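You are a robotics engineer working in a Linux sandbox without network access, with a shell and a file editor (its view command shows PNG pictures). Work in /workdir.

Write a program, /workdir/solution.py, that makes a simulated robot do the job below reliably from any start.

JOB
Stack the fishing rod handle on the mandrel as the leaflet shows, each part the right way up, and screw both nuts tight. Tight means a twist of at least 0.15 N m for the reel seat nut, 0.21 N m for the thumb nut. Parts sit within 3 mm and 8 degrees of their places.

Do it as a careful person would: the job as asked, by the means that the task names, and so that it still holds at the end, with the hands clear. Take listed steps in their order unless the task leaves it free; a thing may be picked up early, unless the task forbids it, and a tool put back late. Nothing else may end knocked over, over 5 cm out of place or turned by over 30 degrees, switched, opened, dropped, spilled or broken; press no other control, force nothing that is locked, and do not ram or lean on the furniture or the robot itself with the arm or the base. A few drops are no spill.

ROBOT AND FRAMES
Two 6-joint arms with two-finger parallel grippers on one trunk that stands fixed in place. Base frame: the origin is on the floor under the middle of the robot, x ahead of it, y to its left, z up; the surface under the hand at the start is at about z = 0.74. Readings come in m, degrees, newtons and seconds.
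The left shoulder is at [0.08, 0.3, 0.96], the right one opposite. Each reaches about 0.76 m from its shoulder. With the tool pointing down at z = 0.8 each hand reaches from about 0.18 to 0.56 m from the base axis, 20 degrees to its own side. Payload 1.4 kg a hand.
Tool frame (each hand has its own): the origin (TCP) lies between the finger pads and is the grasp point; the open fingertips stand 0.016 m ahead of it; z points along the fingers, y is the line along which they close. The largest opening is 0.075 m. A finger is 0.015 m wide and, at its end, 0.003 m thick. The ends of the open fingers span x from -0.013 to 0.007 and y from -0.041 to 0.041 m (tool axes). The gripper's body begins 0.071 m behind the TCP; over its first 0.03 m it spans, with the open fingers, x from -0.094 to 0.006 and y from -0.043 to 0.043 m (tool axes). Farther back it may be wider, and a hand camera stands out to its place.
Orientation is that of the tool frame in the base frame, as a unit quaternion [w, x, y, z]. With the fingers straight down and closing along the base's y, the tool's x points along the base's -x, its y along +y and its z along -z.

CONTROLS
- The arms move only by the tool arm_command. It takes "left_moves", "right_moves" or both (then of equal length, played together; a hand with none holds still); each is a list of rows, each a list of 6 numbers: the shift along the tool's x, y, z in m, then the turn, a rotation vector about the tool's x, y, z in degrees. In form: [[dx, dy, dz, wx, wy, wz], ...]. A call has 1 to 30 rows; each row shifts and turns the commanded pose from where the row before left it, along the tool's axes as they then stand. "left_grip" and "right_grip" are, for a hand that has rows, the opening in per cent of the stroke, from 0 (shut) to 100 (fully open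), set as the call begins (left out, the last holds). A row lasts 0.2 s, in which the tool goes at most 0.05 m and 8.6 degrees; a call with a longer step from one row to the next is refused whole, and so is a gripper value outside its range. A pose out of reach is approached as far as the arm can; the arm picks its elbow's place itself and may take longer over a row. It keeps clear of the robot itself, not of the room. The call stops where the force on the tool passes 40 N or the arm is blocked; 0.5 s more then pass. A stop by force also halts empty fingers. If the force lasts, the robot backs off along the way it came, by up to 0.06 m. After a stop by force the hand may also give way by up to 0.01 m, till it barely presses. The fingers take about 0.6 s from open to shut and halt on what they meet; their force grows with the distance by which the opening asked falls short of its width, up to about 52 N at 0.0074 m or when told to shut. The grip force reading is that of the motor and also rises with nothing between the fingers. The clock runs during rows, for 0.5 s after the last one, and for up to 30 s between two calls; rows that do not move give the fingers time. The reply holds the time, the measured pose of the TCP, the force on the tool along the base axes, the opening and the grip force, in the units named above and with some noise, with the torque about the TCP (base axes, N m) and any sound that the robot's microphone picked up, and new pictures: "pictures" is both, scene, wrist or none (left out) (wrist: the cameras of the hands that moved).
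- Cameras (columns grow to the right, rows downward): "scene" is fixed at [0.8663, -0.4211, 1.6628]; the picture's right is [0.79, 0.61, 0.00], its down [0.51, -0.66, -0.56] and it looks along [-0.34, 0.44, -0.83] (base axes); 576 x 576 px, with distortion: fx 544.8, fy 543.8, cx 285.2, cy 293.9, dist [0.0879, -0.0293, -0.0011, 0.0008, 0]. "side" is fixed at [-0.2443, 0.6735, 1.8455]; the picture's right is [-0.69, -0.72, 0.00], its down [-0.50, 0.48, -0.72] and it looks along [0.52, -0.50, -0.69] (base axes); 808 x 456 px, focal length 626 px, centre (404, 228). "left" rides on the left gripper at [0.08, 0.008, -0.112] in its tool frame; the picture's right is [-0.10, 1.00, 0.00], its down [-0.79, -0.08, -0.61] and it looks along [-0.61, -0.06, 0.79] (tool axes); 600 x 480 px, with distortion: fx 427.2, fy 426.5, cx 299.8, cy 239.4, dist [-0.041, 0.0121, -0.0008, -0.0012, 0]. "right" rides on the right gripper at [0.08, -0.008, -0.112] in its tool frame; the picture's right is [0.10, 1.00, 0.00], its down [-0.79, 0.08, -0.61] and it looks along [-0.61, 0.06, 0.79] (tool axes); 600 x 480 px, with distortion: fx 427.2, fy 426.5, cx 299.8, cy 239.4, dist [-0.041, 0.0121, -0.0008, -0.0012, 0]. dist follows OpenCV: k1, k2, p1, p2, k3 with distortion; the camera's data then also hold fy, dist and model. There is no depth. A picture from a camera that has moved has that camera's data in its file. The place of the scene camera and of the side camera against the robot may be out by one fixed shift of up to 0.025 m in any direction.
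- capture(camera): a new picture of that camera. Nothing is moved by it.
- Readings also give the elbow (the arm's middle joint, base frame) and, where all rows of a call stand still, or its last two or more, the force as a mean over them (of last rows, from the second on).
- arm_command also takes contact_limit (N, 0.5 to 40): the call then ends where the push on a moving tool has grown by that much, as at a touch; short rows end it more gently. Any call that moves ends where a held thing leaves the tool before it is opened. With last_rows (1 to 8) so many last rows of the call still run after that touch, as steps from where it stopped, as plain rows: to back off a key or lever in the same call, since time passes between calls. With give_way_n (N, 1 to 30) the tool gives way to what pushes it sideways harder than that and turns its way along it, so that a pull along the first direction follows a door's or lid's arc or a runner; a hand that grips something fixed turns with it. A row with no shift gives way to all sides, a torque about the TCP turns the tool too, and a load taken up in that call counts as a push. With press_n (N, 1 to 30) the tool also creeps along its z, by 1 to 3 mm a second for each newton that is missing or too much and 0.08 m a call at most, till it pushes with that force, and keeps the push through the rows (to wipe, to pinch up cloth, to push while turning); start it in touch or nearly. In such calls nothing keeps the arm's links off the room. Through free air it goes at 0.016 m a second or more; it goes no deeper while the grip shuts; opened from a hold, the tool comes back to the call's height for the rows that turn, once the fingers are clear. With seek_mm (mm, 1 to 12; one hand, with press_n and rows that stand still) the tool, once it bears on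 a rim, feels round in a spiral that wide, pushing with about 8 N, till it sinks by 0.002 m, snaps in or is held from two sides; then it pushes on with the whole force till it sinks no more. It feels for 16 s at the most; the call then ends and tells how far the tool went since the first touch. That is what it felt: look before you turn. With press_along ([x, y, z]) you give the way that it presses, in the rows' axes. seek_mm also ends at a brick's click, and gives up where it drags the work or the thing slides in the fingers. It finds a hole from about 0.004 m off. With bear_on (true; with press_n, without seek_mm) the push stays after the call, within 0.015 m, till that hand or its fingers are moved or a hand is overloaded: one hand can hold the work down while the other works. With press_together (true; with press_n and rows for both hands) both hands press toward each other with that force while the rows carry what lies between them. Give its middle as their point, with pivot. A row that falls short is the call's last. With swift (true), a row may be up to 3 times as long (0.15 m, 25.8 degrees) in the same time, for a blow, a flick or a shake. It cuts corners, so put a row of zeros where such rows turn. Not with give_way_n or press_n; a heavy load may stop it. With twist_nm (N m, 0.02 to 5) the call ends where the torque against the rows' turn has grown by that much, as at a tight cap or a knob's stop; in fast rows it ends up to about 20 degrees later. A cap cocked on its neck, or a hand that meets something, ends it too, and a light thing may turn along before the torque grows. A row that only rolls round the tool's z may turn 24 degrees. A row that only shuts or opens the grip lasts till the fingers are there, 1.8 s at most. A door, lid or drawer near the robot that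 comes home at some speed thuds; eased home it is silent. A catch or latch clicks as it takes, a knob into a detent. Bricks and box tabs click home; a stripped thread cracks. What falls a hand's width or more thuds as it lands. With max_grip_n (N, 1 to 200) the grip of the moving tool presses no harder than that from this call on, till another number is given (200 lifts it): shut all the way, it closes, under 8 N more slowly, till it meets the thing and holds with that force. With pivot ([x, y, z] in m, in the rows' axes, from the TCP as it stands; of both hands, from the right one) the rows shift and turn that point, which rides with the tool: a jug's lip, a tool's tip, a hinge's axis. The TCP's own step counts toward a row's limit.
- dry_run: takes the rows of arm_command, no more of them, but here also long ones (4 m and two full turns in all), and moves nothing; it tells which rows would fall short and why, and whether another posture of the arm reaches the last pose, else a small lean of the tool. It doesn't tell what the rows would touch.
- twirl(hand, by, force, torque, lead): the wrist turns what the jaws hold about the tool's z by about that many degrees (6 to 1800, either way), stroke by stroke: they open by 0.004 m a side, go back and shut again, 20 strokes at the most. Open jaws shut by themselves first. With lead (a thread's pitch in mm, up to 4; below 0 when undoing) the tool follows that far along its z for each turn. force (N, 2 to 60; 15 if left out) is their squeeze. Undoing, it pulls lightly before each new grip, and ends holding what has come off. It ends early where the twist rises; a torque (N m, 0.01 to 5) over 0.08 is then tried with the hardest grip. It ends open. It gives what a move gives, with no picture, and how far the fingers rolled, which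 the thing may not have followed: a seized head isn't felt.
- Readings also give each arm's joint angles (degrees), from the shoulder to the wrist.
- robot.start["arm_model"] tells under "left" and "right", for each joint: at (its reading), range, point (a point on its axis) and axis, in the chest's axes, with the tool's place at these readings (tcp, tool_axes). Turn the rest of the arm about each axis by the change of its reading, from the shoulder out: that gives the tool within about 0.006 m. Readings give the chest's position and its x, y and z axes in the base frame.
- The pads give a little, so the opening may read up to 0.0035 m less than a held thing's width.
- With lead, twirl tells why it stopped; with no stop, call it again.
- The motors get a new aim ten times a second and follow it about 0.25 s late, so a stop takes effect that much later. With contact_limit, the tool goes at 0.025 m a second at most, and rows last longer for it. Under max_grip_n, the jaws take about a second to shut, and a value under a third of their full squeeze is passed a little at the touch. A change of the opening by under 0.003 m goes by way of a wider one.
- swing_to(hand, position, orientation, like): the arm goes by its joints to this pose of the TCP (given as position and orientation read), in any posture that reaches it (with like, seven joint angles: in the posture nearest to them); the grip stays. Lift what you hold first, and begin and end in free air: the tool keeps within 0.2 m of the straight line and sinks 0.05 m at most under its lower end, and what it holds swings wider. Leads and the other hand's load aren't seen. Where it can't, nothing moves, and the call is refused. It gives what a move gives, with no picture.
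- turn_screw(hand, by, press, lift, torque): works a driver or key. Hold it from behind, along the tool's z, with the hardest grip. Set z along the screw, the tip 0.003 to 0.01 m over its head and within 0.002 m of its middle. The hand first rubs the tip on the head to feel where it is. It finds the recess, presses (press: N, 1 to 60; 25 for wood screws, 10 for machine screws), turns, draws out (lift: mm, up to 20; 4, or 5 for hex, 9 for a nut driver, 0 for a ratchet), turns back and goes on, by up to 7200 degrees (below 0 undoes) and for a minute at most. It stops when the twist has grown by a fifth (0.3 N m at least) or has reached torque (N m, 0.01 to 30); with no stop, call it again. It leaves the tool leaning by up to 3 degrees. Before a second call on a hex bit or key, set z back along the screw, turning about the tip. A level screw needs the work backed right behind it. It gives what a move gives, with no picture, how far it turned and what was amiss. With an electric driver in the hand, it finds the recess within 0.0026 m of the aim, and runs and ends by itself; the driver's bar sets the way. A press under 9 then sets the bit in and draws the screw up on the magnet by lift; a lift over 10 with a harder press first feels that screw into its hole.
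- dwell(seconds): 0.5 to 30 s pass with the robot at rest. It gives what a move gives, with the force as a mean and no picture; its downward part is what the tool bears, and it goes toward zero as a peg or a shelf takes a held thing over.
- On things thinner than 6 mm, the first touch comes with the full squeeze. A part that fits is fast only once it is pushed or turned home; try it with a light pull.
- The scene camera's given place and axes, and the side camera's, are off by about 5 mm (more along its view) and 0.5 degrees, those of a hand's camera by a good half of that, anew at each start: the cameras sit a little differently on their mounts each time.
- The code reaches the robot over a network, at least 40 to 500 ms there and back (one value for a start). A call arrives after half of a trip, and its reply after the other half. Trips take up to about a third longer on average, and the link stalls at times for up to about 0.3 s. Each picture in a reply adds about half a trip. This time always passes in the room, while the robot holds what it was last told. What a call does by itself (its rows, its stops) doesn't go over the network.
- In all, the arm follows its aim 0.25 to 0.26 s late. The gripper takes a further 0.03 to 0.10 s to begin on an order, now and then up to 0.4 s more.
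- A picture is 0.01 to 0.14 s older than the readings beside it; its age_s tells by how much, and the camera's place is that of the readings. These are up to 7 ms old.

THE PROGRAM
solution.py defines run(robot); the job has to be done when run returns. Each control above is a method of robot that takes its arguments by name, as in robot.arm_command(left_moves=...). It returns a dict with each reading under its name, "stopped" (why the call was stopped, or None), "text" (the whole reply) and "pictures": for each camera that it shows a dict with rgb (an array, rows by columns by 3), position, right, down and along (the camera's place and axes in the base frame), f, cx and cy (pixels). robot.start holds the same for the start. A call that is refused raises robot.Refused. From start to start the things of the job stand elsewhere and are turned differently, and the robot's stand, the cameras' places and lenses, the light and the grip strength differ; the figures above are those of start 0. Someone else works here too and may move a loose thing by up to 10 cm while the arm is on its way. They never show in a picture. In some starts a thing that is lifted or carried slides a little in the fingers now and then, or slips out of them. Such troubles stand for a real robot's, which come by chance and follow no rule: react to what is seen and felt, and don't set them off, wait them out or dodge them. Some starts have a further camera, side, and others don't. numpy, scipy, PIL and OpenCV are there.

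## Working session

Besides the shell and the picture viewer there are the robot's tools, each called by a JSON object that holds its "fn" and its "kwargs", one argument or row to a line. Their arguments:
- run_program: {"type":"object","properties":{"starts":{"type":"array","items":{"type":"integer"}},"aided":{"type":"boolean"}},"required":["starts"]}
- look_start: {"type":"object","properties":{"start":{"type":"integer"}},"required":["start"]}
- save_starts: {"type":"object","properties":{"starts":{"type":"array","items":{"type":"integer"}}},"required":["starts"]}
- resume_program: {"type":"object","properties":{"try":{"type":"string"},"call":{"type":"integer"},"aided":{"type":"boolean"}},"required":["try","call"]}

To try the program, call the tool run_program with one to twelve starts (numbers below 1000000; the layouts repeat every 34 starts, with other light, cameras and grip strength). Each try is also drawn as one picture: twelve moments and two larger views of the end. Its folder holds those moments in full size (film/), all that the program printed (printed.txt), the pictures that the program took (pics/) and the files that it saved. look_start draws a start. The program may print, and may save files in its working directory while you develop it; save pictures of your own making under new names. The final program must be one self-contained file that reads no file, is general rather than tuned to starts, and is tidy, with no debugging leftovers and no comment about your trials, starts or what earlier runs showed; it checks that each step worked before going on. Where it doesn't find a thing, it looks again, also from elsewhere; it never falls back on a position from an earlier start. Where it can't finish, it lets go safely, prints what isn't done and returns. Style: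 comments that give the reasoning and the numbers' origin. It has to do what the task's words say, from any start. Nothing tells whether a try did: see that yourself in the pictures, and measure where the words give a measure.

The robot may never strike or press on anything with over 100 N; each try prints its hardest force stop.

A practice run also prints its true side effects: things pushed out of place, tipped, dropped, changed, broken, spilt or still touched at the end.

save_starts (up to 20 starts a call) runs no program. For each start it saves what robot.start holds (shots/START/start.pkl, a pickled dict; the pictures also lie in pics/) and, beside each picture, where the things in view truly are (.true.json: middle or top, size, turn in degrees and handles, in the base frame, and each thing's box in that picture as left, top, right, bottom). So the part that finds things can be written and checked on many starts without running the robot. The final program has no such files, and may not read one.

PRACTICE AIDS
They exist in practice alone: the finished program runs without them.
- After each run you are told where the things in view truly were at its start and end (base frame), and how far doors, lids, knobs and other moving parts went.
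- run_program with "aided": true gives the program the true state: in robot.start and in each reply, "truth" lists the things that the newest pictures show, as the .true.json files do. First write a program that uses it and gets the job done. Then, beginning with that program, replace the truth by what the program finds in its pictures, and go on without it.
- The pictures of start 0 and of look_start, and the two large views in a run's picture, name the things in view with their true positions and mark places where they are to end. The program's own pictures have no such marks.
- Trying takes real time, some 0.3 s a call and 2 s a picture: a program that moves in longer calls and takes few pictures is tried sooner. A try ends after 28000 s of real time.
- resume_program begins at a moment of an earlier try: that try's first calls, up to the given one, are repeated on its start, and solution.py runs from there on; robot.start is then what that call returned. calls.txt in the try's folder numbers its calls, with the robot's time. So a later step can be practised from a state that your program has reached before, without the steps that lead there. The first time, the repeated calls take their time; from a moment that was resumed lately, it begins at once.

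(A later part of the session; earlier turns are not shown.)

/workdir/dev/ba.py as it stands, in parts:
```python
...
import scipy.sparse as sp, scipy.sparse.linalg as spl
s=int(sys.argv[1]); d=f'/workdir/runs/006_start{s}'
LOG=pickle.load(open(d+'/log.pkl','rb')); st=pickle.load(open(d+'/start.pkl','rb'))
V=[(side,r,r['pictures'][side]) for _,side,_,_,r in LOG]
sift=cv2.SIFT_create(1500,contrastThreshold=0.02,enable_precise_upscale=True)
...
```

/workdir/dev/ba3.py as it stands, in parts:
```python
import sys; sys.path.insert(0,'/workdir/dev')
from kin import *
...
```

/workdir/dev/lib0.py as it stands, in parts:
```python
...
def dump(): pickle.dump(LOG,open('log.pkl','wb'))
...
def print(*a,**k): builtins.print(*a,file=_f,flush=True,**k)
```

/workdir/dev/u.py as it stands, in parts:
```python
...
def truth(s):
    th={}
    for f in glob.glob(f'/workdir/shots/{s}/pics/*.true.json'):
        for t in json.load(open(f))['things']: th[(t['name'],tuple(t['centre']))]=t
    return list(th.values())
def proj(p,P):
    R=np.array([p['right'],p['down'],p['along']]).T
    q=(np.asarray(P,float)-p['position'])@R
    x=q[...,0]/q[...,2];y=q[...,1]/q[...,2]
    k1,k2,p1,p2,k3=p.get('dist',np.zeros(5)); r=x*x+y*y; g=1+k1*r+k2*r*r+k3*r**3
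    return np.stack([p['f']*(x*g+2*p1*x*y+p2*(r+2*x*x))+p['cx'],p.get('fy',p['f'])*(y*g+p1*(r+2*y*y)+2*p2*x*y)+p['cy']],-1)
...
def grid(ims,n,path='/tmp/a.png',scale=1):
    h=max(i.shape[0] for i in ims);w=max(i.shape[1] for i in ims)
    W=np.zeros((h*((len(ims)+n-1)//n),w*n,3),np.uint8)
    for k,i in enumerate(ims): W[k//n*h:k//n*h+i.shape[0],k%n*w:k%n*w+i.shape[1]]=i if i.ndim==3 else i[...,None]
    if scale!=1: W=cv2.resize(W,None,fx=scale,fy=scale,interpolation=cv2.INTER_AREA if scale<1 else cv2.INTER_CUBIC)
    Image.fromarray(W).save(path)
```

View /tmp/a.png

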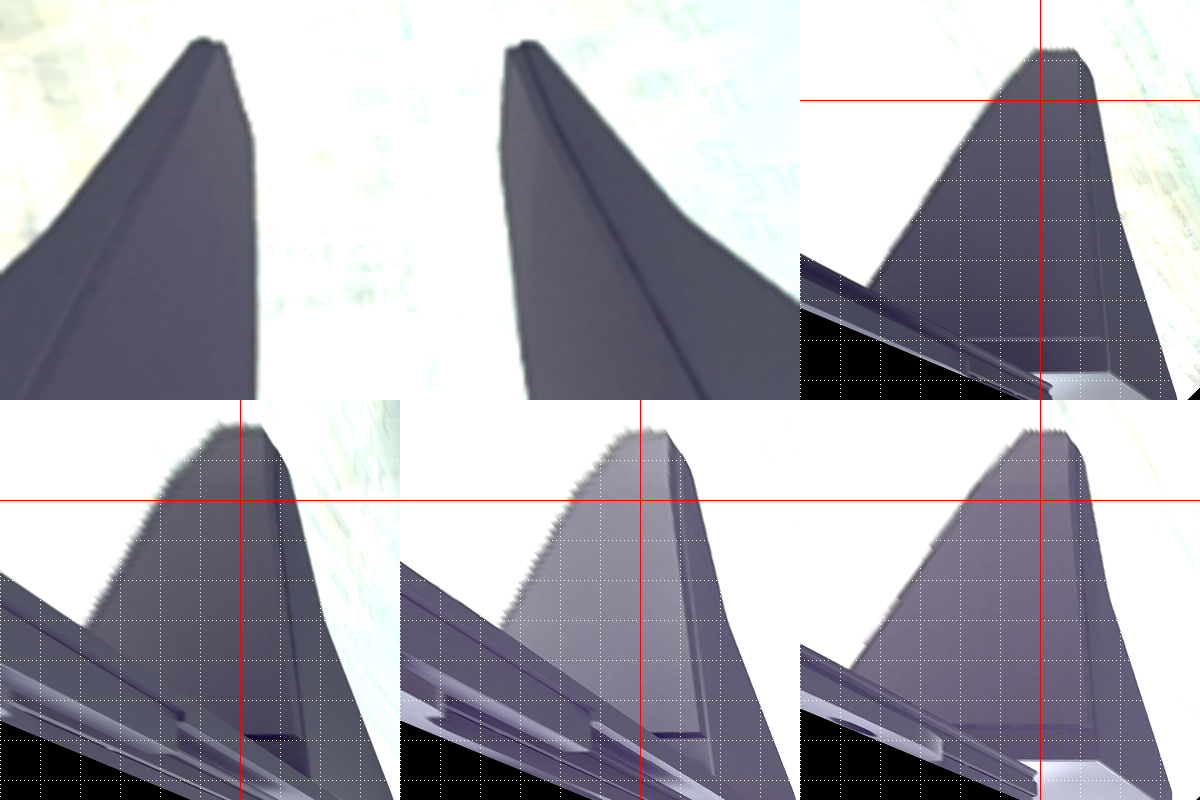

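```bash
cd /workdir; mkdir -p src; cat > src/a_head.py <<'E'
from dataclasses import dataclass

import cv2
import numpy as np
from scipy.optimize import least_squares
from scipy.spatial.transform import Rotation

MM = 0.001
UP = np.array([0.0, 0.0, 1.0])
TABLE_Z = 0.740
TRAY_Z = TABLE_Z + 9 * MM
STRIP_Z = TRAY_Z + 8 * MM


# ---------------------------------------------------------------- geometry

def pose(position=(0, 0, 0), turn=(0, 0, 0)):
    """4 x 4 pose from a position and a rotation vector in radians."""
    result = np.eye(4)
    result[:3, :3] = cv2.Rodrigues(np.array(turn, float))[0]
    result[:3, 3] = position
    return result


def inverse(frame):
    return np.linalg.inv(frame)


def apply(frame, points):
    return np.asarray(points) @ frame[:3, :3].T + frame[:3, 3]


def turn_of(rotation):
    return Rotation.from_matrix(rotation[:3, :3]).as_rotvec()


def moved(frame, shift=(0, 0, 0), turn=(0, 0, 0)):
    """The frame shifted, and turned about its own origin, in base axes."""
    result = pose(frame[:3, 3] + shift, turn)
    result[:3, :3] = result[:3, :3] @ frame[:3, :3]
    return result


def difference(goal, frame):
    """Shift and turn for which moved(frame, shift, turn) is the goal."""
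    return goal[:3, 3] - frame[:3, 3], turn_of(goal[:3, :3] @ frame[:3, :3].T)


def heading(yaw):
    return np.array([np.cos(np.radians(yaw)), np.sin(np.radians(yaw)), 0.0])


def tool_pose(position, yaw, tilt):
    """Fingers closing level, pointing along yaw, raised by tilt from straight down."""
    result = pose(position)
    result[:3, :3] = Rotation.from_euler("ZY", [yaw, 180 - tilt], degrees=True).as_matrix()
    return result


def unit(vectors):
    return vectors / (np.linalg.norm(vectors, axis=-1, keepdims=True) + 1e-12)


class Shape:
    """A turned body: (radius, height) corners from the foot up and a bore radius, in mm."""

    def __init__(self, corners, bore=0.0):
        self.corners = np.array(corners, float) * MM
        self.bore = bore * MM
        self.radius = self.corners[:, 0].max()
        self.height = self.corners[-1, 1]

    def radius_at(self, height):
        return np.interp(height, self.corners[:, 1], self.corners[:, 0], left=0, right=0)

    def hides(self, points, eye):
        """Which points the body covers for the eye (all in the body's frame)."""
        rays = unit(eye - points)
        nearest = -(points[:, :2] * rays[:, :2]).sum(1) / ((rays[:, :2] ** 2).sum(1) + 1e-9)
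        reach = np.clip(nearest[:, None] + np.linspace(-20, 20, 21) * MM,
                        MM, np.linalg.norm(eye - points, axis=1)[:, None])
        probes = points[:, None] + reach[..., None] * rays[:, None]
        inside = np.hypot(probes[..., 0], probes[..., 1]) < self.radius_at(probes[..., 2]) - 0.1 * MM
        return inside.any(1)

    def outline(self, eye, spacing=MM):
        """Points and tangents of the edges that show to an eye in the body's frame."""
        points, tangents = [], []
        rims = list(self.corners)
        if self.bore and not 0 < eye[2] < self.height:
            rims.append((self.bore, self.height if eye[2] > 0 else 0.0))
        for radius, height in rims:
            angle = np.linspace(0, 2 * np.pi, int(2 * np.pi * radius / spacing) + 4, endpoint=False)
            points.append(np.c_[radius * np.cos(angle), radius * np.sin(angle), 0 * angle + height])
            tangents.append(np.c_[-np.sin(angle), np.cos(angle), 0 * angle])
        for (r0, h0), (r1, h1) in zip(self.corners, self.corners[1:]):
            if h1 - h0 < MM:
                continue
            # A cone's flank turns away from the eye where this cosine is met.
            cosine = (r0 + (r1 - r0) / (h1 - h0) * (eye[2] - h0)) / np.hypot(*eye[:2])
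            if abs(cosine) >= 1:
                continue
            count = int((h1 - h0) / spacing) + 1
            share = (np.arange(count)[:, None] + 0.5) / count
            for angle in np.arctan2(eye[1], eye[0]) + np.arccos(cosine) * np.array([-1, 1]):
                outward = np.array([np.cos(angle), np.sin(angle), 0])
                low, high = r0 * outward + h0 * UP, r1 * outward + h1 * UP
                points.append(low + share * (high - low))
                tangents.append(np.tile(unit(high - low), (count, 1)))
        points, tangents = np.vstack(points), np.vstack(tangents)
        shown = ~self.hides(points, eye)
        return points[shown], tangents[shown]


class Fingers:
    """The outline of both fingertips as the hand's own camera sees it."""

    # Tool x, distance outside the pad's face, tool z (mm): up the far edge
    # of the pad, over the tip and down the finger's back.
    CORNERS = np.array([(-31, 0, -24), (-15, 0, 2), (-3, 0, 16), (3, 2, 16), (7, 13, -24)]) * MM

    def __init__(self, gap):
        self.gap = gap

    def outline(self, eye, spacing=MM):
        points, tangents = [], []
        for sign in (-1, 1):
            corners = (self.CORNERS + [0, self.gap / 2, 0]) * [1, sign, 1]
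            for start, end in zip(corners, corners[1:]):
                points.append(start + np.linspace(0.2, 0.8, 12)[:, None] * (end - start))
                tangents.append(np.tile(unit(end - start), (12, 1)))
        return np.vstack(points), np.vstack(tangents)
E
cat > src/b_parts.py <<'E'


SHAPES = {
 'butt cap': Shape([(11, 0), (14.5, 4), (14.5, 18)], 4.7),
 'dark burl ring': Shape([(14, 0), (14, 13)], 4.7),
 'green burl ring': Shape([(14, 0), (14, 13)], 4.7),
 'red burl ring': Shape([(14, 0), (14, 13)], 4.7),
 'cork ring': Shape([(14, 0), (14, 25)], 4.7),
 'trim ring': Shape([(14, 0), (14, 8)], 4.7),
 'reel seat': Shape([(12, 0), (12, 15), (8, 15), (8, 88)], 4.7),
 'wooden insert': Shape([(11, 0), (11, 38)], 9),
 'sliding hood': Shape([(13, 0), (11, 13)], 9),
 'cushion ring': Shape([(11.5, 0), (11.5, 4)], 9),
 'reel seat nut': Shape([(12, 0), (12, 11)], 8.5),
 'tapered foregrip': Shape([(13, 0), (9, 30)], 4.7),
 'winding check': Shape([(9.5, 0), (6.5, 9)], 4.7),
 'clamp washer': Shape([(11.5, 0), (11.5, 2)], 4.7),
 'thumb nut': Shape([(8, 0), (8, 5), (15, 5), (15, 14)], 4),
}
E
cat > src/c_view.py <<'E'


# ------------------------------------------------------------------ seeing

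class View:
    """One picture of a hand camera, with the readings that go with it."""

    def __init__(self, arm, picture):
        self.arm, self.reading = arm, arm.reading
        self.focal = np.array([picture["f"], picture.get("fy", picture["f"])])
        self.centre = np.array([picture["cx"], picture["cy"]])
        self.lens = np.array(picture.get("dist", np.zeros(5)), float)
        given = pose(picture["position"])
        axes = np.array([picture["right"], picture["down"], picture["along"]]).T
        given[:3, :3] = Rotation.from_matrix(axes).as_matrix()
        self.in_tool = inverse(self.reading.pose) @ given
        self.nudge = np.zeros(3)
        matrix = np.diag([*self.focal, 1.0])
        matrix[:2, 2] = self.centre
        rgb = np.asarray(picture["rgb"], np.float32)
        maps = cv2.initUndistortRectifyMap(matrix, self.lens, None, matrix, rgb.shape[1::-1], cv2.CV_32FC1)
        rgb = cv2.remap(rgb, *maps, cv2.INTER_LINEAR, borderMode=cv2.BORDER_REPLICATE)
        self.rgb = cv2.GaussianBlur(rgb, (0, 0), 0.7)
        # Gradients relative to the local brightness: black parts get edges too.
        level = cv2.GaussianBlur(rgb.mean(2), (0, 0), 4)[..., None] + 30
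        self.slopes = [cv2.Sobel(self.rgb, cv2.CV_32F, 1 - k, k, scale=1 / 8) / level for k in (0, 1)]

    def tool(self):
        return self.arm.true_pose(self.reading)

    def camera(self):
        mount = self.arm.errors[6:]
        return moved(self.tool() @ moved(self.in_tool, mount[:3], mount[3:]), self.nudge)

    def pixels(self, points):
        """Pixels of points given in the camera's frame."""
        return points[..., :2] / np.maximum(points[..., 2:], 0.01) * self.focal + self.centre

    def contains(self, pixels, margin=3):
        return ((pixels > margin) & (pixels < np.array(self.rgb.shape[1::-1]) - 1 - margin)).all(-1)

    def sample(self, image, pixels):
        return cv2.remap(image, pixels.astype(np.float32), None, cv2.INTER_LINEAR)

    def normals(self, points, tangents):
        along = unit(tangents[..., :2] - points[..., :2] / points[..., 2:] * tangents[..., 2:])
        return np.stack([-along[..., 1], along[..., 0]], -1)

    def edges(self, pixels, normals):
        """Colour contrast across the normals, less where the edge runs another way."""
        gx, gy = (self.sample(slope, pixels) for slope in self.slopes)
        normals = normals.astype(np.float32)
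        across = ((gx * normals[..., :1] + gy * normals[..., 1:]) ** 2).sum(-1)
        return np.sqrt(across) * (across / ((gx ** 2 + gy ** 2).sum(-1) + 1e-9)) ** 2


FAINT = 0.02


def clarity(contrast):
    """0 to 1: a faint true edge counts nearly as much as a glint."""
    return contrast ** 2 / (contrast ** 2 + FAINT ** 2)


def seen_outline(view, shape, frame, spacing=MM, hidden=None):
    camera = view.camera()
    points, tangents = shape.outline(apply(inverse(frame), camera[:3, 3]), spacing)
    if hidden:
        shown = ~hidden(view, apply(frame, points))
        points, tangents = points[shown], tangents[shown]
    into = inverse(camera) @ frame
    return apply(into, points), tangents @ into[:3, :3].T, camera


def shift_scores(view, shape, frame, shifts, spacing=2 * MM, hidden=None):
    """How much of the outline lies on edges, for each shift of the frame."""
    points, tangents, camera = seen_outline(view, shape, frame, spacing, hidden)
    if not len(points):
        return np.zeros(len(shifts))
    points = (points + (shifts @ camera[:3, :3])[:, None]).astype(np.float32)
    return clarity(view.edges(view.pixels(points), view.normals(points, tangents))).mean(1)


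def lattice(*spans):
    """All sums of the given (direction, reach, step) ranges."""
    shifts = np.zeros((1, 3))
    for direction, reach, step in spans:
        count = int(round(reach / step))
        line = np.arange(-count, count + 1)[:, None] * step * np.asarray(direction)
        shifts = (shifts[:, None] + line).reshape(-1, 3)
    return shifts


def fit(views, shape, frame, spread, hidden=None, reaches=(4, 3, 2, 2, 2)):
    """Pulls the outline onto the nearest edges; spread is the prior of shift and turn."""
    start, spread = frame, np.maximum(spread, 1e-7)
    for reach in reaches:
        matrix = np.diag(spread ** -2.0)
        vector = matrix @ np.concatenate(difference(start, frame))
        scores = []
        for view in views:
            points, tangents, camera = seen_outline(view, shape, frame, MM, hidden)
            inside = view.contains(view.pixels(points))
            if inside.sum() < 8:
                continue
            points, tangents = points[inside], tangents[inside]
            pixels, normals = view.pixels(points), view.normals(points, tangents)
            steps = np.arange(-reach - 0.5, reach + 0.6, 0.5)
            contrast = view.edges(pixels[:, None] + steps[:, None] * normals[:, None], normals[:, None])
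            scores.append(clarity(contrast[:, len(steps) // 2]))
            contrast = cv2.GaussianBlur(contrast, (3, 1), 0)
            left, middle, right = contrast[:, :-2], contrast[:, 1:-1], contrast[:, 2:]
            merit = np.sqrt(middle) * (middle >= left) * (middle >= right) * np.exp(-(steps[1:-1] / reach) ** 2)
            best = np.arange(len(points)), merit.argmax(1)
            bend = 2 * middle[best] - left[best] - right[best]
            miss = steps[1:-1][best[1]] + 0.25 * (right[best] - left[best]) / np.maximum(bend, 1e-9)
            weight = (merit[best] > 0) * clarity(middle[best]) / (1 + (miss / (0.4 * reach)) ** 2)
            slope = np.c_[normals, -(normals * points[:, :2]).sum(1) / points[:, 2]]
            slope = (slope * view.focal[0] / points[:, 2:]) @ camera[:3, :3].T
            slope = np.c_[slope, np.cross(apply(camera, points) - frame[:3, 3], slope)]
            matrix += slope.T @ (slope * weight[:, None])
            vector += slope.T @ (weight * miss)
        step = np.linalg.solve(matrix, vector)
        frame = moved(frame, step[:3], step[3:])
    return frame, np.concatenate(scores).mean() if scores else 0.0
E
cat > src/d_kin.py <<'E'


# -------------------------------------------------------------------- arms

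@dataclass
class Reading:
    pose: np.ndarray
    joints: np.ndarray
    gap: float
    force: np.ndarray
    torque: np.ndarray


class Linkage:
    """An arm's joints, and the errors between what is read and what is true."""

    JOINTS = [0, 1, 3, 4, 5, 6]  # the third of the seven readings is a dummy

    def __init__(self, start, side):
        model = start["arm_model"][side]
        chest = pose(start["chest position"])
        chest[:3, :3] = np.array(start["chest axes"]).T
        self.side = side
        self.rest = np.radians(model["at"])[self.JOINTS]
        self.limits = np.radians(model["range"])[self.JOINTS]
        self.points = apply(chest, np.array(model["point"])[self.JOINTS])
        self.axes = unit(np.array(model["axis"])[self.JOINTS] @ chest[:3, :3].T)
        self.rest_pose = chest @ pose(model["tcp"], turn_of(np.array(model["tool_axes"]).T))
        self.errors = np.zeros(12)  # six joint zeros, then the camera mount's shift and turn
        self.read(start)

    def read(self, reply):
        def value(name):
            return np.array(reply[f"{self.side}_{name}"], float)
        turn = Rotation.from_quat(np.roll(value("orientation"), -1)).as_rotvec()
        self.reading = Reading(pose(value("position"), turn), np.radians(value("joint angles"))[self.JOINTS],
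                               float(value("finger_gap")), value("contact_force"), value("torque"))

    def chain(self, joints):
        """The tool's pose and each joint's point and axis."""
        frame, points, axes = np.eye(4), [], []
        for point, axis, angle in zip(self.points, self.axes, joints - self.rest):
            points.append(apply(frame, point))
            axes.append(frame[:3, :3] @ axis)
            link = pose(turn=axis * angle)
            link[:3, 3] = point - link[:3, :3] @ point
            frame = frame @ link
        return frame @ self.rest_pose, np.array(points), np.array(axes)

    def solve(self, goal):
        """Joint angles for a pose, and whether they meet it."""
        joints = self.rest.copy()
        for _ in range(40):
            frame, points, axes = self.chain(joints)
            shift, turn = difference(goal, frame)
            miss = np.r_[shift, 0.2 * turn]  # a radian weighs as 0.2 m, the hand's length
            if np.linalg.norm(miss) < 0.05 * MM:
                return joints, True
            slope = np.r_[np.cross(axes, frame[:3, 3] - points).T, 0.2 * axes.T]
            step = np.linalg.solve(slope.T @ slope + 1e-4 * np.eye(6), slope.T @ miss)
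            joints = np.clip(joints + step * min(1, 0.4 / abs(step).max()), *self.limits.T)
        return joints, False

    def true_pose(self, reading=None):
        reading = reading or self.reading
        change = self.chain(reading.joints + self.errors[:6])[0] @ inverse(self.chain(reading.joints)[0])
        return change @ reading.pose

    def as_read(self, goal):
        """The reading at which the tool truly stands at the goal."""
        joints = self.solve(goal)[0]
        return self.chain(joints - self.errors[:6])[0] @ inverse(self.chain(joints)[0]) @ goal

    def bearing(self, position):
        away = np.asarray(position) - self.points[0]
        return np.degrees(np.arctan2(away[1], away[0]))
E
cat > dev/core.py <<'E'
import sys; sys.path.insert(0,'/workdir/dev')
from u import *
for _f in ['a_head','b_parts','c_view','d_kin']: exec(compile(open(f'/workdir/src/{_f}.py').read(),_f,'exec'))
def draw(view,items,half=None,size=300,centre=None,gain=1.3):
    U=[view.pixels(seen_outline(view,*it[:2],1.5*MM,*it[2:])[0]) for it in items]
    u=U[0][view.contains(U[0])]
    if not len(u): u=np.array([[0,0],[600,480.]])
    c=(u.min(0)+u.max(0))/2 if centre is None else np.array(centre); half=half or (u.max(0)-u.min(0)).max()*0.7
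    k=size/2/half; A=np.array([[-k,0,size/2+k*c[0]],[0,-k,size/2+k*c[1]]])
    im=np.clip(cv2.warpAffine(view.rgb,A,(size,size),flags=cv2.INTER_CUBIC)*gain,0,255).astype(np.uint8)
    for u,col in zip(U,[(255,0,255),(0,255,255),(255,255,0)]*9):
        for p in u@A[:,:2].T+A[:,2]:
            if abs(p).max()<5000: cv2.circle(im,(int(p[0]*16),int(p[1]*16)),10,col,-1,cv2.LINE_AA,4)
    return im
def label(im,t): cv2.putText(im,t,(2,12),0,0.42,(255,255,255),1,cv2.LINE_AA); return im
E
cat > /tmp/s.py <<'E'
exec(open('/workdir/dev/core.py').read())
VS=[]
for s in range(34):
    st=start(s)
    for side in('left','right'):
        a=Linkage(st,side); v=View(a,st['pictures'][side]); F=Fingers(0.075); T=v.tool(); c=v.camera()
        sh=lattice((c[:3,0],8*MM,MM*.7),(c[:3,1],8*MM,MM*.7),(c[:3,2],12*MM,2*MM))
        sc=shift_scores(v,F,T,sh); VS.append([v,moved(T,sh[sc.argmax()]),sc.max()])
        if s<3: print(v.in_tool[:3,3]*1000)
sp=np.r_[[.004]*3,[.005]*3]
for it in range(6):
    obs=[]
    for e in VS:
        v=e[0]; e[1],e[2]=fit([v],F,moved(v.tool(),e[1][:3,3]-v.tool()[:3,3]),sp)
        p,t,c=seen_outline(v,F,e[1]); u=v.pixels(p);n=v.normals(p,t); stp=np.arange(-4,4.01,.1)
        g=cv2.GaussianBlur(v.edges(u[:,None]+stp[:,None]*n[:,None],n[:,None]),(15,1),0); obs.append((inverse(c)@e[1],u+stp[g.argmax(1)][:,None]*n,n,clarity(g.max(1)/2),v))
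    C0=np.array([(-31, 0, -24), (-15, 0, 2), (-3, 0, 16), (3, 2, 16), (7, 13, -24)])*MM
    sg=np.array([(5,.01,.01),(5,.01,5),(3,.01,3),(.01,2,3),(2,3,.01)])*MM
    def res(x):
        Fingers.CORNERS=C0+x.reshape(5,3)*sg; P=F.outline(None)[0]
        return np.r_[np.concatenate([((v.pixels(apply(M,P))-u)*n).sum(1)*w for M,u,n,w,v in obs]),x]
    d=np.array([(inverse(e[0].tool())@e[1])[:3,3] for e in VS])
    for k in range(len(obs)): obs[k]=(obs[k][0]@pose(-d.mean(0)),)+obs[k][1:]
    f=least_squares(res,np.zeros(15),loss='soft_l1'); res(f.x)
    print(np.median(abs(f.fun)),d.mean(0)*1000,d.std(0)*1000,np.min([e[2] for e in VS]),np.mean([e[2] for e in VS]))
print(Fingers.CORNERS*1000)
o=np.argsort([e[2] for e in VS])
grid([draw(VS[i][0],[(F,VS[i][1])],half=190,size=600)[200:400] for i in list(o[:4])+list(o[-2:])],2)
E
python3 /tmp/s.py
```

```text
[  79.524    8.23  -111.135]
[  79.982   -7.225 -111.692]
[  79.348    7.196 -111.408]
[  79.646   -7.809 -111.735]
[  79.957    8.543 -110.987]
[  80.271   -7.417 -111.337]
1.5528500190443801 [-0.763 -0.602  1.901] [1.999 1.926 2.643] 0.7685626 0.8477573
1.5754149546427991 [ 0.672 -0.593  0.175] [1.919 1.92  2.623] 0.7148488 0.9386903
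1.5551304148514835 [-0.05  -0.6    0.365] [2.02  1.92  2.524] 0.79690844 0.88900733
1.4844842986124371 [-0.065 -0.602  0.236] [2.018 1.92  2.51 ] 0.7097371 0.80105567
1.4719191570020909 [-0.037 -0.599  0.127] [2.013 1.919 2.499] 0.67428154 0.76737225
1.462573848231165 [-0.049 -0.599  0.098] [2.009 1.919 2.506] 0.62638974 0.7227113
[[-34.073  -0.001 -24.   ]
 [ -8.267  -0.002  14.626]
 [  5.793  -0.001  15.899]
 [  3.      1.374  37.74 ]
 [ 11.572   4.87  -23.999]]
```

View /tmp/a.png

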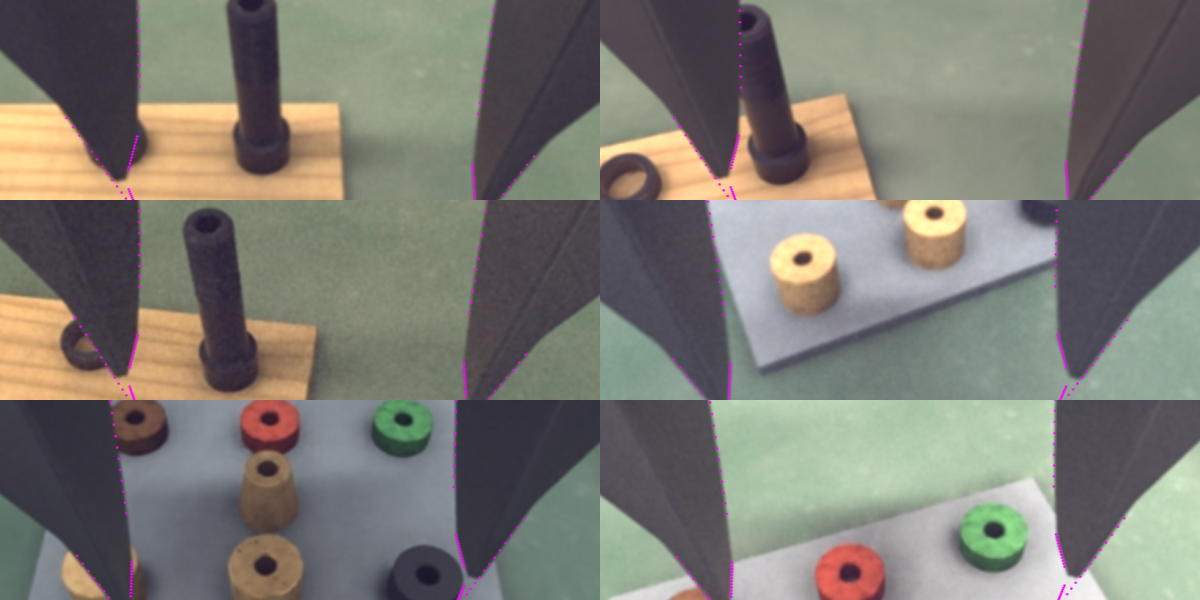

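```bash
cd /workdir; python3 - <<'E'
s=open('src/a_head.py').read()
s=s[:s.index("    # Tool x, distance outside")]+'''    # Ends of each edge as (tool x, distance outside the pad's face, tool z) in mm:
    # the pad's far edge in two pieces, the tip, and the finger's back.
    EDGES = np.array([[(-30, 0, -22), (-16, 0, 1)], [(-13, 0, 5), (-5, 0, 14)],
                      [(2, 0.2, 16), (2, 1.4, 16)], [(5, 3, 11), (7, 12, -20)]]) * MM

    def __init__(self, gap):
        self.gap = gap

    def outline(self, eye, spacing=MM):
        points, tangents = [], []
        for sign in (-1, 1):
            for start, end in (self.EDGES + [0, self.gap / 2, 0]) * [1, sign, 1]:
                points.append(np.linspace(start, end, 12))
                tangents.append(np.tile(unit(end - start), (12, 1)))
        return np.vstack(points), np.vstack(tangents)
'''
open('src/a_head.py','w').write(s)
s=open('/tmp/s.py').read()
a=s.index("    C0=");b=s.index("    def res")
s=s[:a]+"    sg=np.array([[(5,0,0),(5,0,0)],[(5,0,0),(5,0,0)],[(0,0,0),(0,0,0)],[(1,3,0),(1,3,0)]])*MM\n"+s[b:]
s=s.replace("Fingers.CORNERS=C0+x.reshape(5,3)*sg","Fingers.EDGES=C0+x.reshape(4,2,3)*sg; Fingers.EDGES[2,:,0]+=x[12]*3*MM").replace("zeros(15)","zeros(24)").replace("Fingers.CORNERS*1000","Fingers.EDGES.reshape(4,6)*1000").replace("VS=[]","VS=[];C0=Fingers.EDGES.copy()")
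open('/tmp/s.py','w').write(s)
E
python3 /tmp/s.py | tail -10; cp /tmp/s.py dev/fitfingers.py
```

```text
1.4357135233077858 [-0.549 -0.61   1.405] [2.391 1.923 3.144] 0.62507147 0.6678735
1.417206240833781 [-0.137 -0.605  0.113] [2.393 1.925 3.147] 0.55684537 0.7090004
1.455232771006273 [ 0.013 -0.603  0.121] [2.352 1.929 3.096] 0.65048677 0.71282434
1.464439092254287 [ 0.03  -0.604  0.135] [2.321 1.927 3.066] 0.65491086 0.718202
1.4648023920011504 [ 0.05  -0.603  0.157] [2.288 1.922 3.018] 0.65990126 0.72346586
1.4810794833590428 [ 0.058 -0.604  0.17 ] [2.251 1.92  2.972] 0.6579525 0.72442526
[[-32.313   0.    -22.    -17.725   0.      1.   ]
 [-14.236   0.      5.     -6.053   0.     14.   ]
 [  2.691   0.2    16.      2.691   1.4    16.   ]
 [  6.805   3.035  11.     11.415   6.171 -20.   ]]
```

View /tmp/a.png

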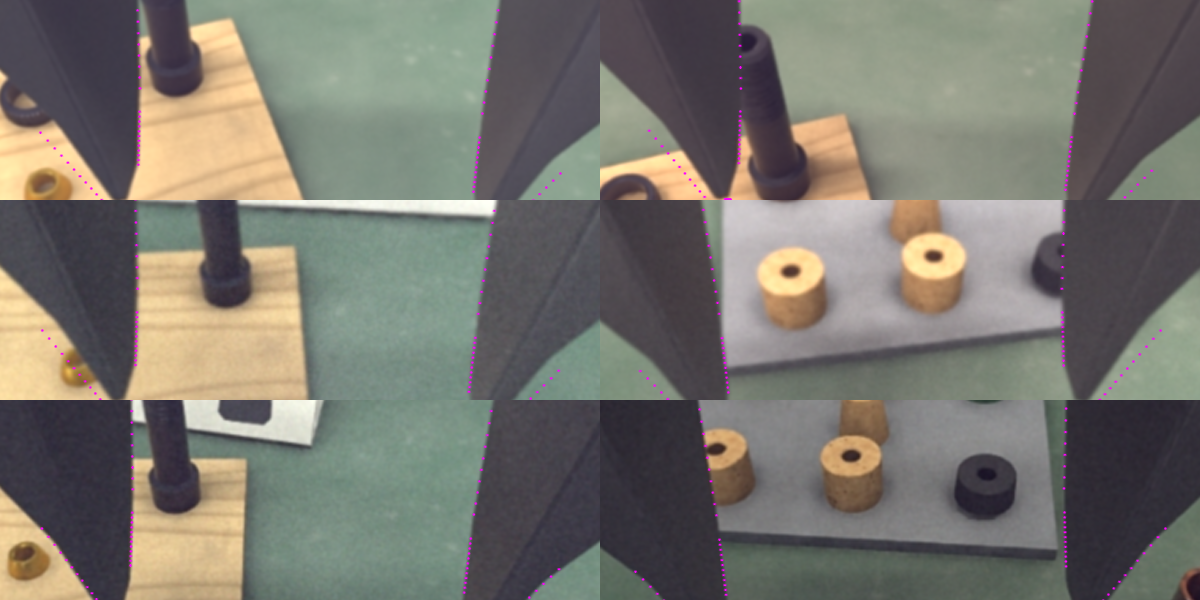

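```bash
cd /workdir; cat > /tmp/s2.py <<'E'
exec(open('/workdir/dev/core.py').read())
st=start(8);a=Linkage(st,'left'); v=View(a,st['pictures']['left'])
U=np.array([[(194,279.7),(192.7,214),(185.7,190.7),(177.7,190.2),(142,236.7)],[(411.7,259.7),(405,196.7),(406.2,172),(414.7,170.4),(451.2,214.2)]])
C0=np.array([(-31, 0, -24), (-15, 0, 2), (-3, 0, 16), (3, 2, 16), (7, 13, -24)])*MM
sg=np.array([(15,.01,15),(5,.01,5),(3,.01,.01),(1,2,.01),(2,5,15)])*MM
def res(x):
    C=C0+x[3:].reshape(5,3)*sg+[0,.0375,0]
    P=np.array([C*[1,-1,1],C])+x[:3]*.003
    return np.r_[(v.pixels(apply(inverse(v.in_tool),P))-U).ravel()*2,x]
f=least_squares(res,np.zeros(18));print(f.fun[:20],f.x[:3]*3,(C0+f.x[3:].reshape(5,3)*sg)*1000)
E
python3 /tmp/s2.py
```

```text
[ 0.235 -3.923 -0.276  0.399  0.504  0.292 -0.002  0.72  -0.247  2.349  1.114  3.719 -0.244 -0.243 -0.218 -0.309 -0.149 -0.645 -0.549 -2.269] [ 4.301 -0.636 -0.634] [[-22.008  -0.     -1.211]
 [ -6.639  -0.     15.544]
 [  2.817   0.     16.   ]
 [  3.208   2.793  16.   ]
 [  3.998   7.028 -11.282]]
```

```bash
cd /workdir; python3 - <<'E'
s=open('src/a_head.py').read()
a=s.index("    EDGES =");b=s.index("    def __init__(self, gap)")
s=s[:a]+'''    EDGES = np.array([[(-16, 0, 4), (-8, 0, 13)], [(-4, 0, 16), (3, 0, 16)],
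                      [(5, 0.5, 16), (5, 2, 16)], [(5, 3.3, 13), (5.7, 6.7, -9)]]) * MM

'''+s[b:]
open('src/a_head.py','w').write(s)
s=open('dev/fitfingers.py').read()
s=s.replace("[(5,0,0),(5,0,0)],[(0,0,0)","[(0,.5,0),(0,.5,0)],[(0,0,0)").replace("half=190,","half=190,centre=(300,215),")
open('dev/fitfingers.py','w').write(s)
E
python3 dev/fitfingers.py | tail -7
```

```text
1.4923798198296438 [-0.028 -0.604  0.051] [2.017 1.917 2.515] 0.8665318 0.9766464
1.4884093592624523 [-0.027 -0.603  0.05 ] [2.016 1.917 2.515] 0.86491084 0.97545445
1.4853975864907567 [-0.028 -0.603  0.05 ] [2.015 1.918 2.514] 0.8626531 0.97334546
[[-14.992   0.      4.     -7.25    0.     13.   ]
 [ -4.      0.176  16.      3.      0.154  16.   ]
 [  5.466   0.5    16.      5.466   2.     16.   ]
 [  7.944   1.401  13.      8.974   4.51   -9.   ]]
```

View /tmp/a.png

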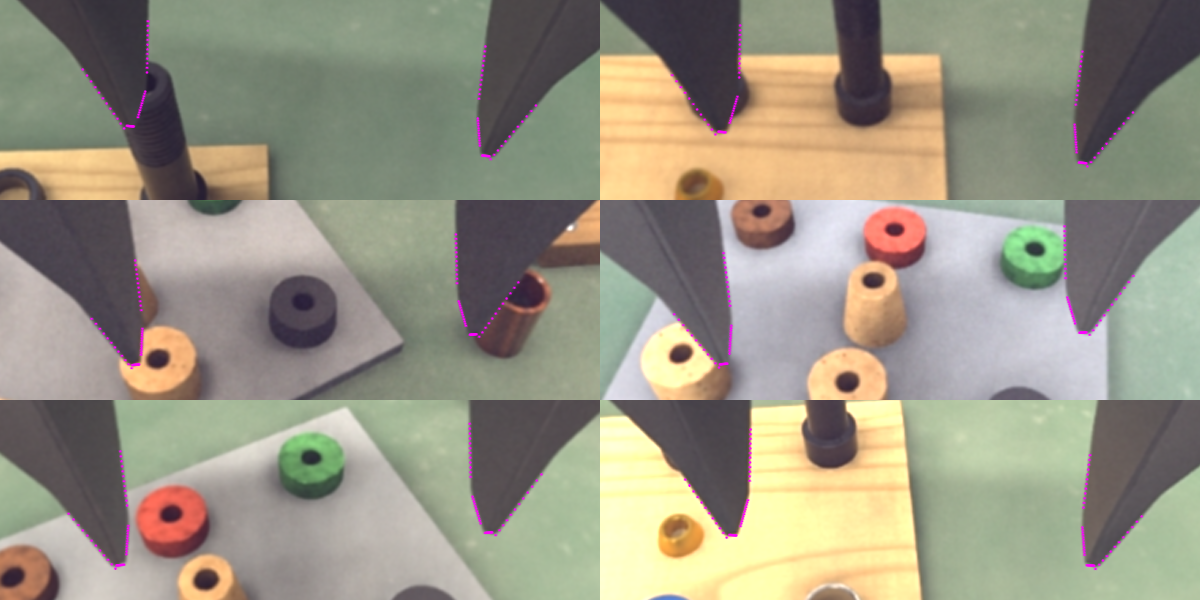

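```bash
cd /workdir; sed -i 's/pose(-d.mean(0))/pose(-d.mean(0)*[1,0,1])/' dev/fitfingers.py; python3 dev/fitfingers.py | tail -5
python3 - <<'E'
s=open('src/c_view.py').read()
s=s.replace("    return frame, np.concatenate(scores).mean() if scores else 0.0","    return Fit(frame, np.concatenate(scores).mean() if scores else 0.0, np.linalg.inv(matrix))")
s=s.replace("def fit(views","@dataclass\nclass Fit:\n    frame: np.ndarray\n    score: float\n    covariance: np.ndarray\n\n\ndef fit(views")
open('src/c_view.py','w').write(s)
E
cat > dev/cal1.py <<'E'
exec(open('/workdir/dev/core.py').read())
s=int(sys.argv[1]); d=f'/workdir/runs/006_start{s}'
LOG=pickle.load(open(d+'/log.pkl','rb')); st=pickle.load(open(d+'/start.pkl','rb'))
A={k:Linkage(st,k) for k in('left','right')}; V=[View(A[k],st['pictures'][k]) for k in A]
for _,k,_,_,r in LOG: A[k].read(r); V.append(View(A[k],r['pictures'][k]))
F=Fingers(.075)
for k in A:
    o=[]
    for v in [v for v in V if v.arm.side==k][:8]:
        T=v.tool(); c=v.camera()
        sh=lattice((c[:3,0],8*MM,MM*.7),(c[:3,1],8*MM,MM*.7),(c[:3,2],10*MM,2*MM))
        f=fit([v],F,moved(T,sh[shift_scores(v,F,T,sh).argmax()]),np.r_[[.004]*3,[.005]*3]); o.append(np.concatenate(difference(inverse(f.frame)@c,v.in_tool)))
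    A[k].errors[6:]=np.median(o,0); print(k,np.median(o,0)*1000,np.std(o,0)*1000)
TR=[(t['name'],pose([*t['centre'][:2],t['foot_top_z'][0]])) for t in truth(s)]
def free(v,n,fr):
    p=seen_outline(v,SHAPES[n],fr,3*MM)[0];u=v.pixels(p)
    return p[:,2].min()>0.08 and p[:,2].max()<0.45 and v.contains(u,10).all() and ((u[:,1]<165)|((u[:,1]<370)&(abs(u[:,0]-300)<95))).all()
for rnd in range(3):
    S=[]
    for i,v in enumerate(V):
        for n,fr in TR:
            if not free(v,n,fr) or (rnd==0 and i not in(0,1,2,3,21,22)): continue
            c=v.camera();ray=unit(fr[:3,3]-c[:3,3]);w=[20,9,3][rnd]*MM
            sh=lattice((c[:3,0],w,MM),(c[:3,1],w,MM),(ray,w,8*MM))
            f=fit([v],SHAPES[n],moved(fr,sh[shift_scores(v,SHAPES[n],fr,sh).argmax()]),np.r_[[.02]*3,0,0,0])
            if f.score>0.55: S.append((v,n,fr,apply(inverse(c),f.frame[:3,3]),f.score))
    E0=np.r_[A['left'].errors,A['right'].errors] if rnd==0 else E0;sg=np.tile([.02,.02,.02,.05,.03,.05]+[.0005]*3+[.004]*3,2)
    def res(x):
        A['left'].errors,A['right'].errors=(E0+x*sg).reshape(2,12); C={id(v):inverse(v.camera()) for v in V}
        return np.r_[np.concatenate([(v.pixels(apply(C[id(v)],fr[:3,3]))-v.pixels(m))*m[2]/427/.0005 for v,n,fr,m,sc in S]),x]
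    f=least_squares(res,np.zeros(24),loss='soft_l1');f=least_squares(res,f.x,loss='cauchy',f_scale=2);res(f.x)
    print(len(S),np.percentile(abs(f.fun[:-24]),[50,80,95])*.5,*[np.degrees(a.errors[:6]).round(1) for a in A.values()])
pickle.dump(([a.errors for a in A.values()],[(V.index(v),n,fr,m,sc) for v,n,fr,m,sc in S]),open(f'/workdir/dev/cal{s}.pkl','wb'))
E
export OMP_NUM_THREADS=1; (for s in 0 3; do python3 dev/cal1.py $s; done >/tmp/o1 2>&1 &  for s in 4 8; do python3 dev/cal1.py $s; done > /tmp/o2 2>&1; wait); cat /tmp/o1 /tmp/o2
```

```text
0.10795923810376709 [ 0.003 -0.613 -0.017] [2.05  1.926 2.522] 0.8701413 0.9799891
[[-15.263   0.      4.     -7.236   0.     13.   ]
 [ -4.      0.16   16.      3.      0.152  16.   ]
 [  5.467   0.5    16.      5.467   2.     16.   ]
 [  5.989   3.106  13.      6.109   6.918  -9.   ]]
left [ 0.332  1.654 -0.762 -1.777  0.029  1.452] [0.347 0.467 0.182 0.649 0.646 1.498]
right [-1.649 -0.646  2.603  0.09   0.891  0.897] [0.221 0.207 0.2   0.679 0.869 1.36 ]
25 [0.249 0.62  0.785] [ 0.7 -1.2  1.2 -1.   1.   0.9] [ 0.6 -0.6  0.3 -0.4  0.4 -3.6]
89 [0.71  2.173 5.558] [ 0.5 -1.2  1.7 -2.6  1.3  1.1] [-0.2 -0.7  1.9 -1.4 -0.1 -2.5]
82 [0.738 2.017 3.475] [ 0.6 -1.1  1.6 -2.6  1.4  1.2] [-0.4 -1.5  2.5 -1.4 -0.3 -2.8]
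left [-1.282  3.677 -0.623 -3.546 -1.291  3.124] [0.249 0.489 0.208 0.582 0.535 0.468]
right [-0.823  5.291  0.516  1.28  -1.111 -3.549] [0.175 0.301 0.17  0.354 0.797 1.495]
22 [0.222 0.454 0.898] [ 0.6  0.2 -0.3  0.6  1.5  1.4] [-1.  -0.5  1.2 -0.6 -0.5  2.7]
74 [0.843 2.595 5.835] [-0.4  0.9  0.3  0.4 -0.1 -0.4] [ 0.7  0.3 -1.6 -0.2  1.3  4.5]
81 [0.867 2.427 4.391] [-0.8  1.6 -0.4  1.3 -0.2 -0.1] [ 1.5  0.2 -1.3 -0.3  2.1  0.2]
left [-3.413  3.623  4.035 -2.486  0.03   2.375] [0.263 0.425 0.252 0.964 0.501 0.899]
right [-3.807 -3.265  1.209  0.648 -0.549 -2.658] [0.343 0.282 0.208 1.139 0.68  0.828]
19 [0.158 0.304 0.416] [-0.2 -0.6  0.5 -0.5 -0.6  3. ] [-0.3 -1.   1.1 -0.9  0.6  1.1]
65 [0.435 0.878 2.008] [-0.4  0.1  0.4 -0.4 -1.2  1. ] [ 0.3  0.4  0.6 -1.2  0.9  1.3]
63 [0.44  1.094 1.817] [-0.7 -0.1  0.6 -0.4 -1.3  1.7] [ 0.5  0.7  0.3 -0.8  0.9  1.4]
left [-3.03   0.847  0.416  1.836  1.168 -1.364] [0.258 0.298 0.232 1.043 0.28  0.713]
right [-1.508  0.077 -1.863  1.821 -0.068 -2.603] [0.18  0.356 0.176 0.971 0.954 2.603]
27 [0.307 0.712 0.977] [-0.1 -0.5  0.8  0.1  0.2  2.1] [-0.5 -1.1  0.7 -0.8  0.7  2.1]
88 [0.831 2.195 4.098] [ 1.2 -0.1 -0.6  0.2  1.   3.5] [-0.1 -0.8  1.5 -0.4  0.3  3.6]
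83 [0.687 1.918 3.653] [ 1.1 -0.2 -0.4 -0.1  1.   3.4] [ 0.  -0.6  1.3 -0.4  0.3  3.5]
```

```bash
cd /workdir; python3 - <<'E'
s=open('src/a_head.py').read()
a=s.index("    EDGES =");b=s.index("    def __init__(self, gap)")
s=s[:a]+'''    EDGES = np.array([[(-15.3, 0, 4), (-7.2, 0, 13)], [(-4, 0.15, 16), (3, 0.15, 16)],
                      [(5.5, 0.5, 16), (5.5, 2, 16)], [(6, 3.1, 13), (6.1, 6.9, -9)]]) * MM

'''+s[b:]
open('src/a_head.py','w').write(s)
s=open('dev/cal1.py').read()
s=s.replace("F=Fingers(.075)",'''F=Fingers(.075)
def tp(self,reading=None):
    r=reading or self.reading; e=self.errors
    if not hasattr(r,'tau'):
        T,P,Ax=self.chain(r.joints); r.inv=inverse(T)@r.pose
        ms=[(1,1.47,(P[1]+P[2])/2),(2,.98,(P[2]+P[3])/2),(3,.47,(P[3]+P[4])/2),(4,.4,P[5]),(5,.5,P[5]+0.06*T[:3,2])]
        r.tau=np.array([sum(m*np.cross(c-P[j],[0,0,-9.8])@Ax[j] for l,m,c in ms if l>=j) for j in range(6)])
    B=pose(self.points[0]+e[18:21],e[21:24])@pose(-self.points[0])
    return B@self.chain(r.joints+e[:6]+e[24:30]*r.tau+e[30:36]*(r.joints-self.rest))[0]@r.inv@pose(e[12:15],e[15:18])
Linkage.true_pose=tp
for a in A.values(): a.errors=np.zeros(36)
''').replace("errors[6:]=np","errors[6:12]=np").replace("; print(k,np.median(o,0)*1000,np.std(o,0)*1000)","")
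s=s.replace("[.0005]*3+[.004]*3,2)","[.0005]*3+[.004]*3+[.01]*3+[.05]*3+[.01]*3+[.02]*3+[.005]*3+[.01]*3+[.02]*6,2)").replace("reshape(2,12)","reshape(2,36)").replace("zeros(24)","zeros(72)").replace("[:-24]","[:-72]").replace("*[np.degrees(a.errors[:6]).round(1) for a in A.values()]","")
s=s.replace("loss='soft_l1'","loss='soft_l1',max_nfev=12,x_scale=10").replace("f_scale=2","f_scale=2,max_nfev=8")
s+='''
G=dict(j=range(6),tt=range(12,15),tr=range(15,18),bt=range(18,21),br=range(21,24),fl=range(24,30),ga=range(30,36)); sg0=sg.copy()
r=f.fun[:-72].reshape(-1,2); S=[a for a,e in zip(S,r) if abs(e).max()<4]
for m in ['j','j tt','j tr','j bt','j br','j fl','j ga','tt tr','j tt tr','j tt tr fl','j tt bt','j tt tr bt br fl ga']:
    on=np.zeros(36);on[6:12]=1
    for g in m.split(): on[G[g]]=1
    on=np.tile(on,2)>0
    def r2(y): x=np.zeros(72);x[on]=y;return res(x)
    f=least_squares(r2,np.zeros(on.sum()),method='lm');r2(f.x);print(m,'%.0f'%(2*f.cost),end=' | ')
    if m=='j tt tr fl': E=[a.errors.copy() for a in A.values()]
print()
for e in E: print(np.degrees(e[:6]).round(1),(e[12:15]*1e3).round(1),np.degrees(e[15:18]).round(1),np.degrees(e[24:30]).round(2))
'''
open('dev/cal2.py','w').write(s)
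s=open('src/c_view.py').read().replace("errors[6:]","errors[6:12]");open('src/c_view.py','w').write(s)
E
export OMP_NUM_THREADS=1; (for s in 0 3; do python3 dev/cal2.py $s; done >/tmp/o1 2>&1 &  for s in 4 8; do python3 dev/cal2.py $s; done > /tmp/o2 2>&1; wait); cat /tmp/o1 /tmp/o2
```

```text
24 [0.092 0.165 0.228]
86 [0.271 0.603 1.491]
94 [0.311 0.699 1.306]
j 2110 | j tt 1687 | j tr 1862 | j bt 420 | j br 1394 | j fl 1005 | j ga 362 | tt tr 8105 | j tt tr 1619 | j tt tr fl 747 | j tt bt 314 | j tt tr bt br fl ga 181 | 
[ 1.1 -0.8  0.5 -1.8  1.5 -1.9] [-1.9 -0.4 -8.3] [-0.2 -0.9 -3.2] [ 0.    0.03  0.19 -0.73  1.28 -0.  ]
[-0.5  2.1 -1.   0.7 -0.5 -2.1] [-2.4  3.5 -6.6] [ 1.2  1.4 -2.4] [ 0.   -0.1   0.03  0.26 -1.76 -0.  ]
22 [0.14  0.322 0.476]
82 [0.309 0.722 1.979]
82 [0.349 0.788 1.587]
j 3119 | j tt 2373 | j tr 2419 | j bt 307 | j br 1723 | j fl 1947 | j ga 412 | tt tr 9925 | j tt tr 2107 | j tt tr fl 1311 | j tt bt 262 | j tt tr bt br fl ga 117 | 
[-1.6  1.1  0.8  0.6 -1.4 -5.6] [-7.4 -8.8  0. ] [-0.6  2.5 -4.7] [ 0.   -0.01 -0.29  1.27 -2.18 -0.  ]
[ 1.6 -2.6  1.6 -2.1  1.7  1. ] [-0.4 -5.8  1.3] [-2.3 -1.5  4.1] [ 0.    0.16  0.02 -0.02  2.47 -0.  ]
19 [0.085 0.191 0.323]
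63 [0.237 0.502 1.022]
63 [0.222 0.454 0.908]
j 843 | j tt 439 | j tr 669 | j bt 338 | j br 311 | j fl 320 | j ga 352 | tt tr 1380 | j tt tr 416 | j tt tr fl 229 | j tt bt 263 | j tt tr bt br fl ga 107 | 
[-0.6 -0.9  0.3 -1.9 -1.6  1.7] [-2.5  2.2 -3.8] [ 0.1  0.5 -0.7] [ 0.    0.05  0.3  -0.09 -0.65  0.  ]
[-0.4 -0.8  0.5 -0.5 -0.1  0.7] [-2.1  2.7 -0.6] [0.3 1.6 0.3] [ 0.    0.08 -0.12  1.29 -1.13 -0.  ]
27 [0.183 0.401 0.906]
86 [0.295 0.518 1.033]
90 [0.31  0.579 1.206]
j 2476 | j tt 1905 | j tr 1974 | j bt 407 | j br 1356 | j fl 1239 | j ga 443 | tt tr 5001 | j tt tr 1687 | j tt tr fl 873 | j tt bt 297 | j tt tr bt br fl ga 169 | 
[ 1.1 -1.3 -0.5 -0.9  1.   2.1] [-0.7  7.1 -2.4] [ 1.6 -1.6 -1.2] [ 0.    0.07  0.31 -0.41  1.59 -0.  ]
[-0.5  2.3 -2.9  1.1  0.1 -0.3] [ 0.7  7.7 -6.2] [1.2 1.1 3.2] [ 0.   -0.07  0.28  0.26 -3.2   0.  ]
```

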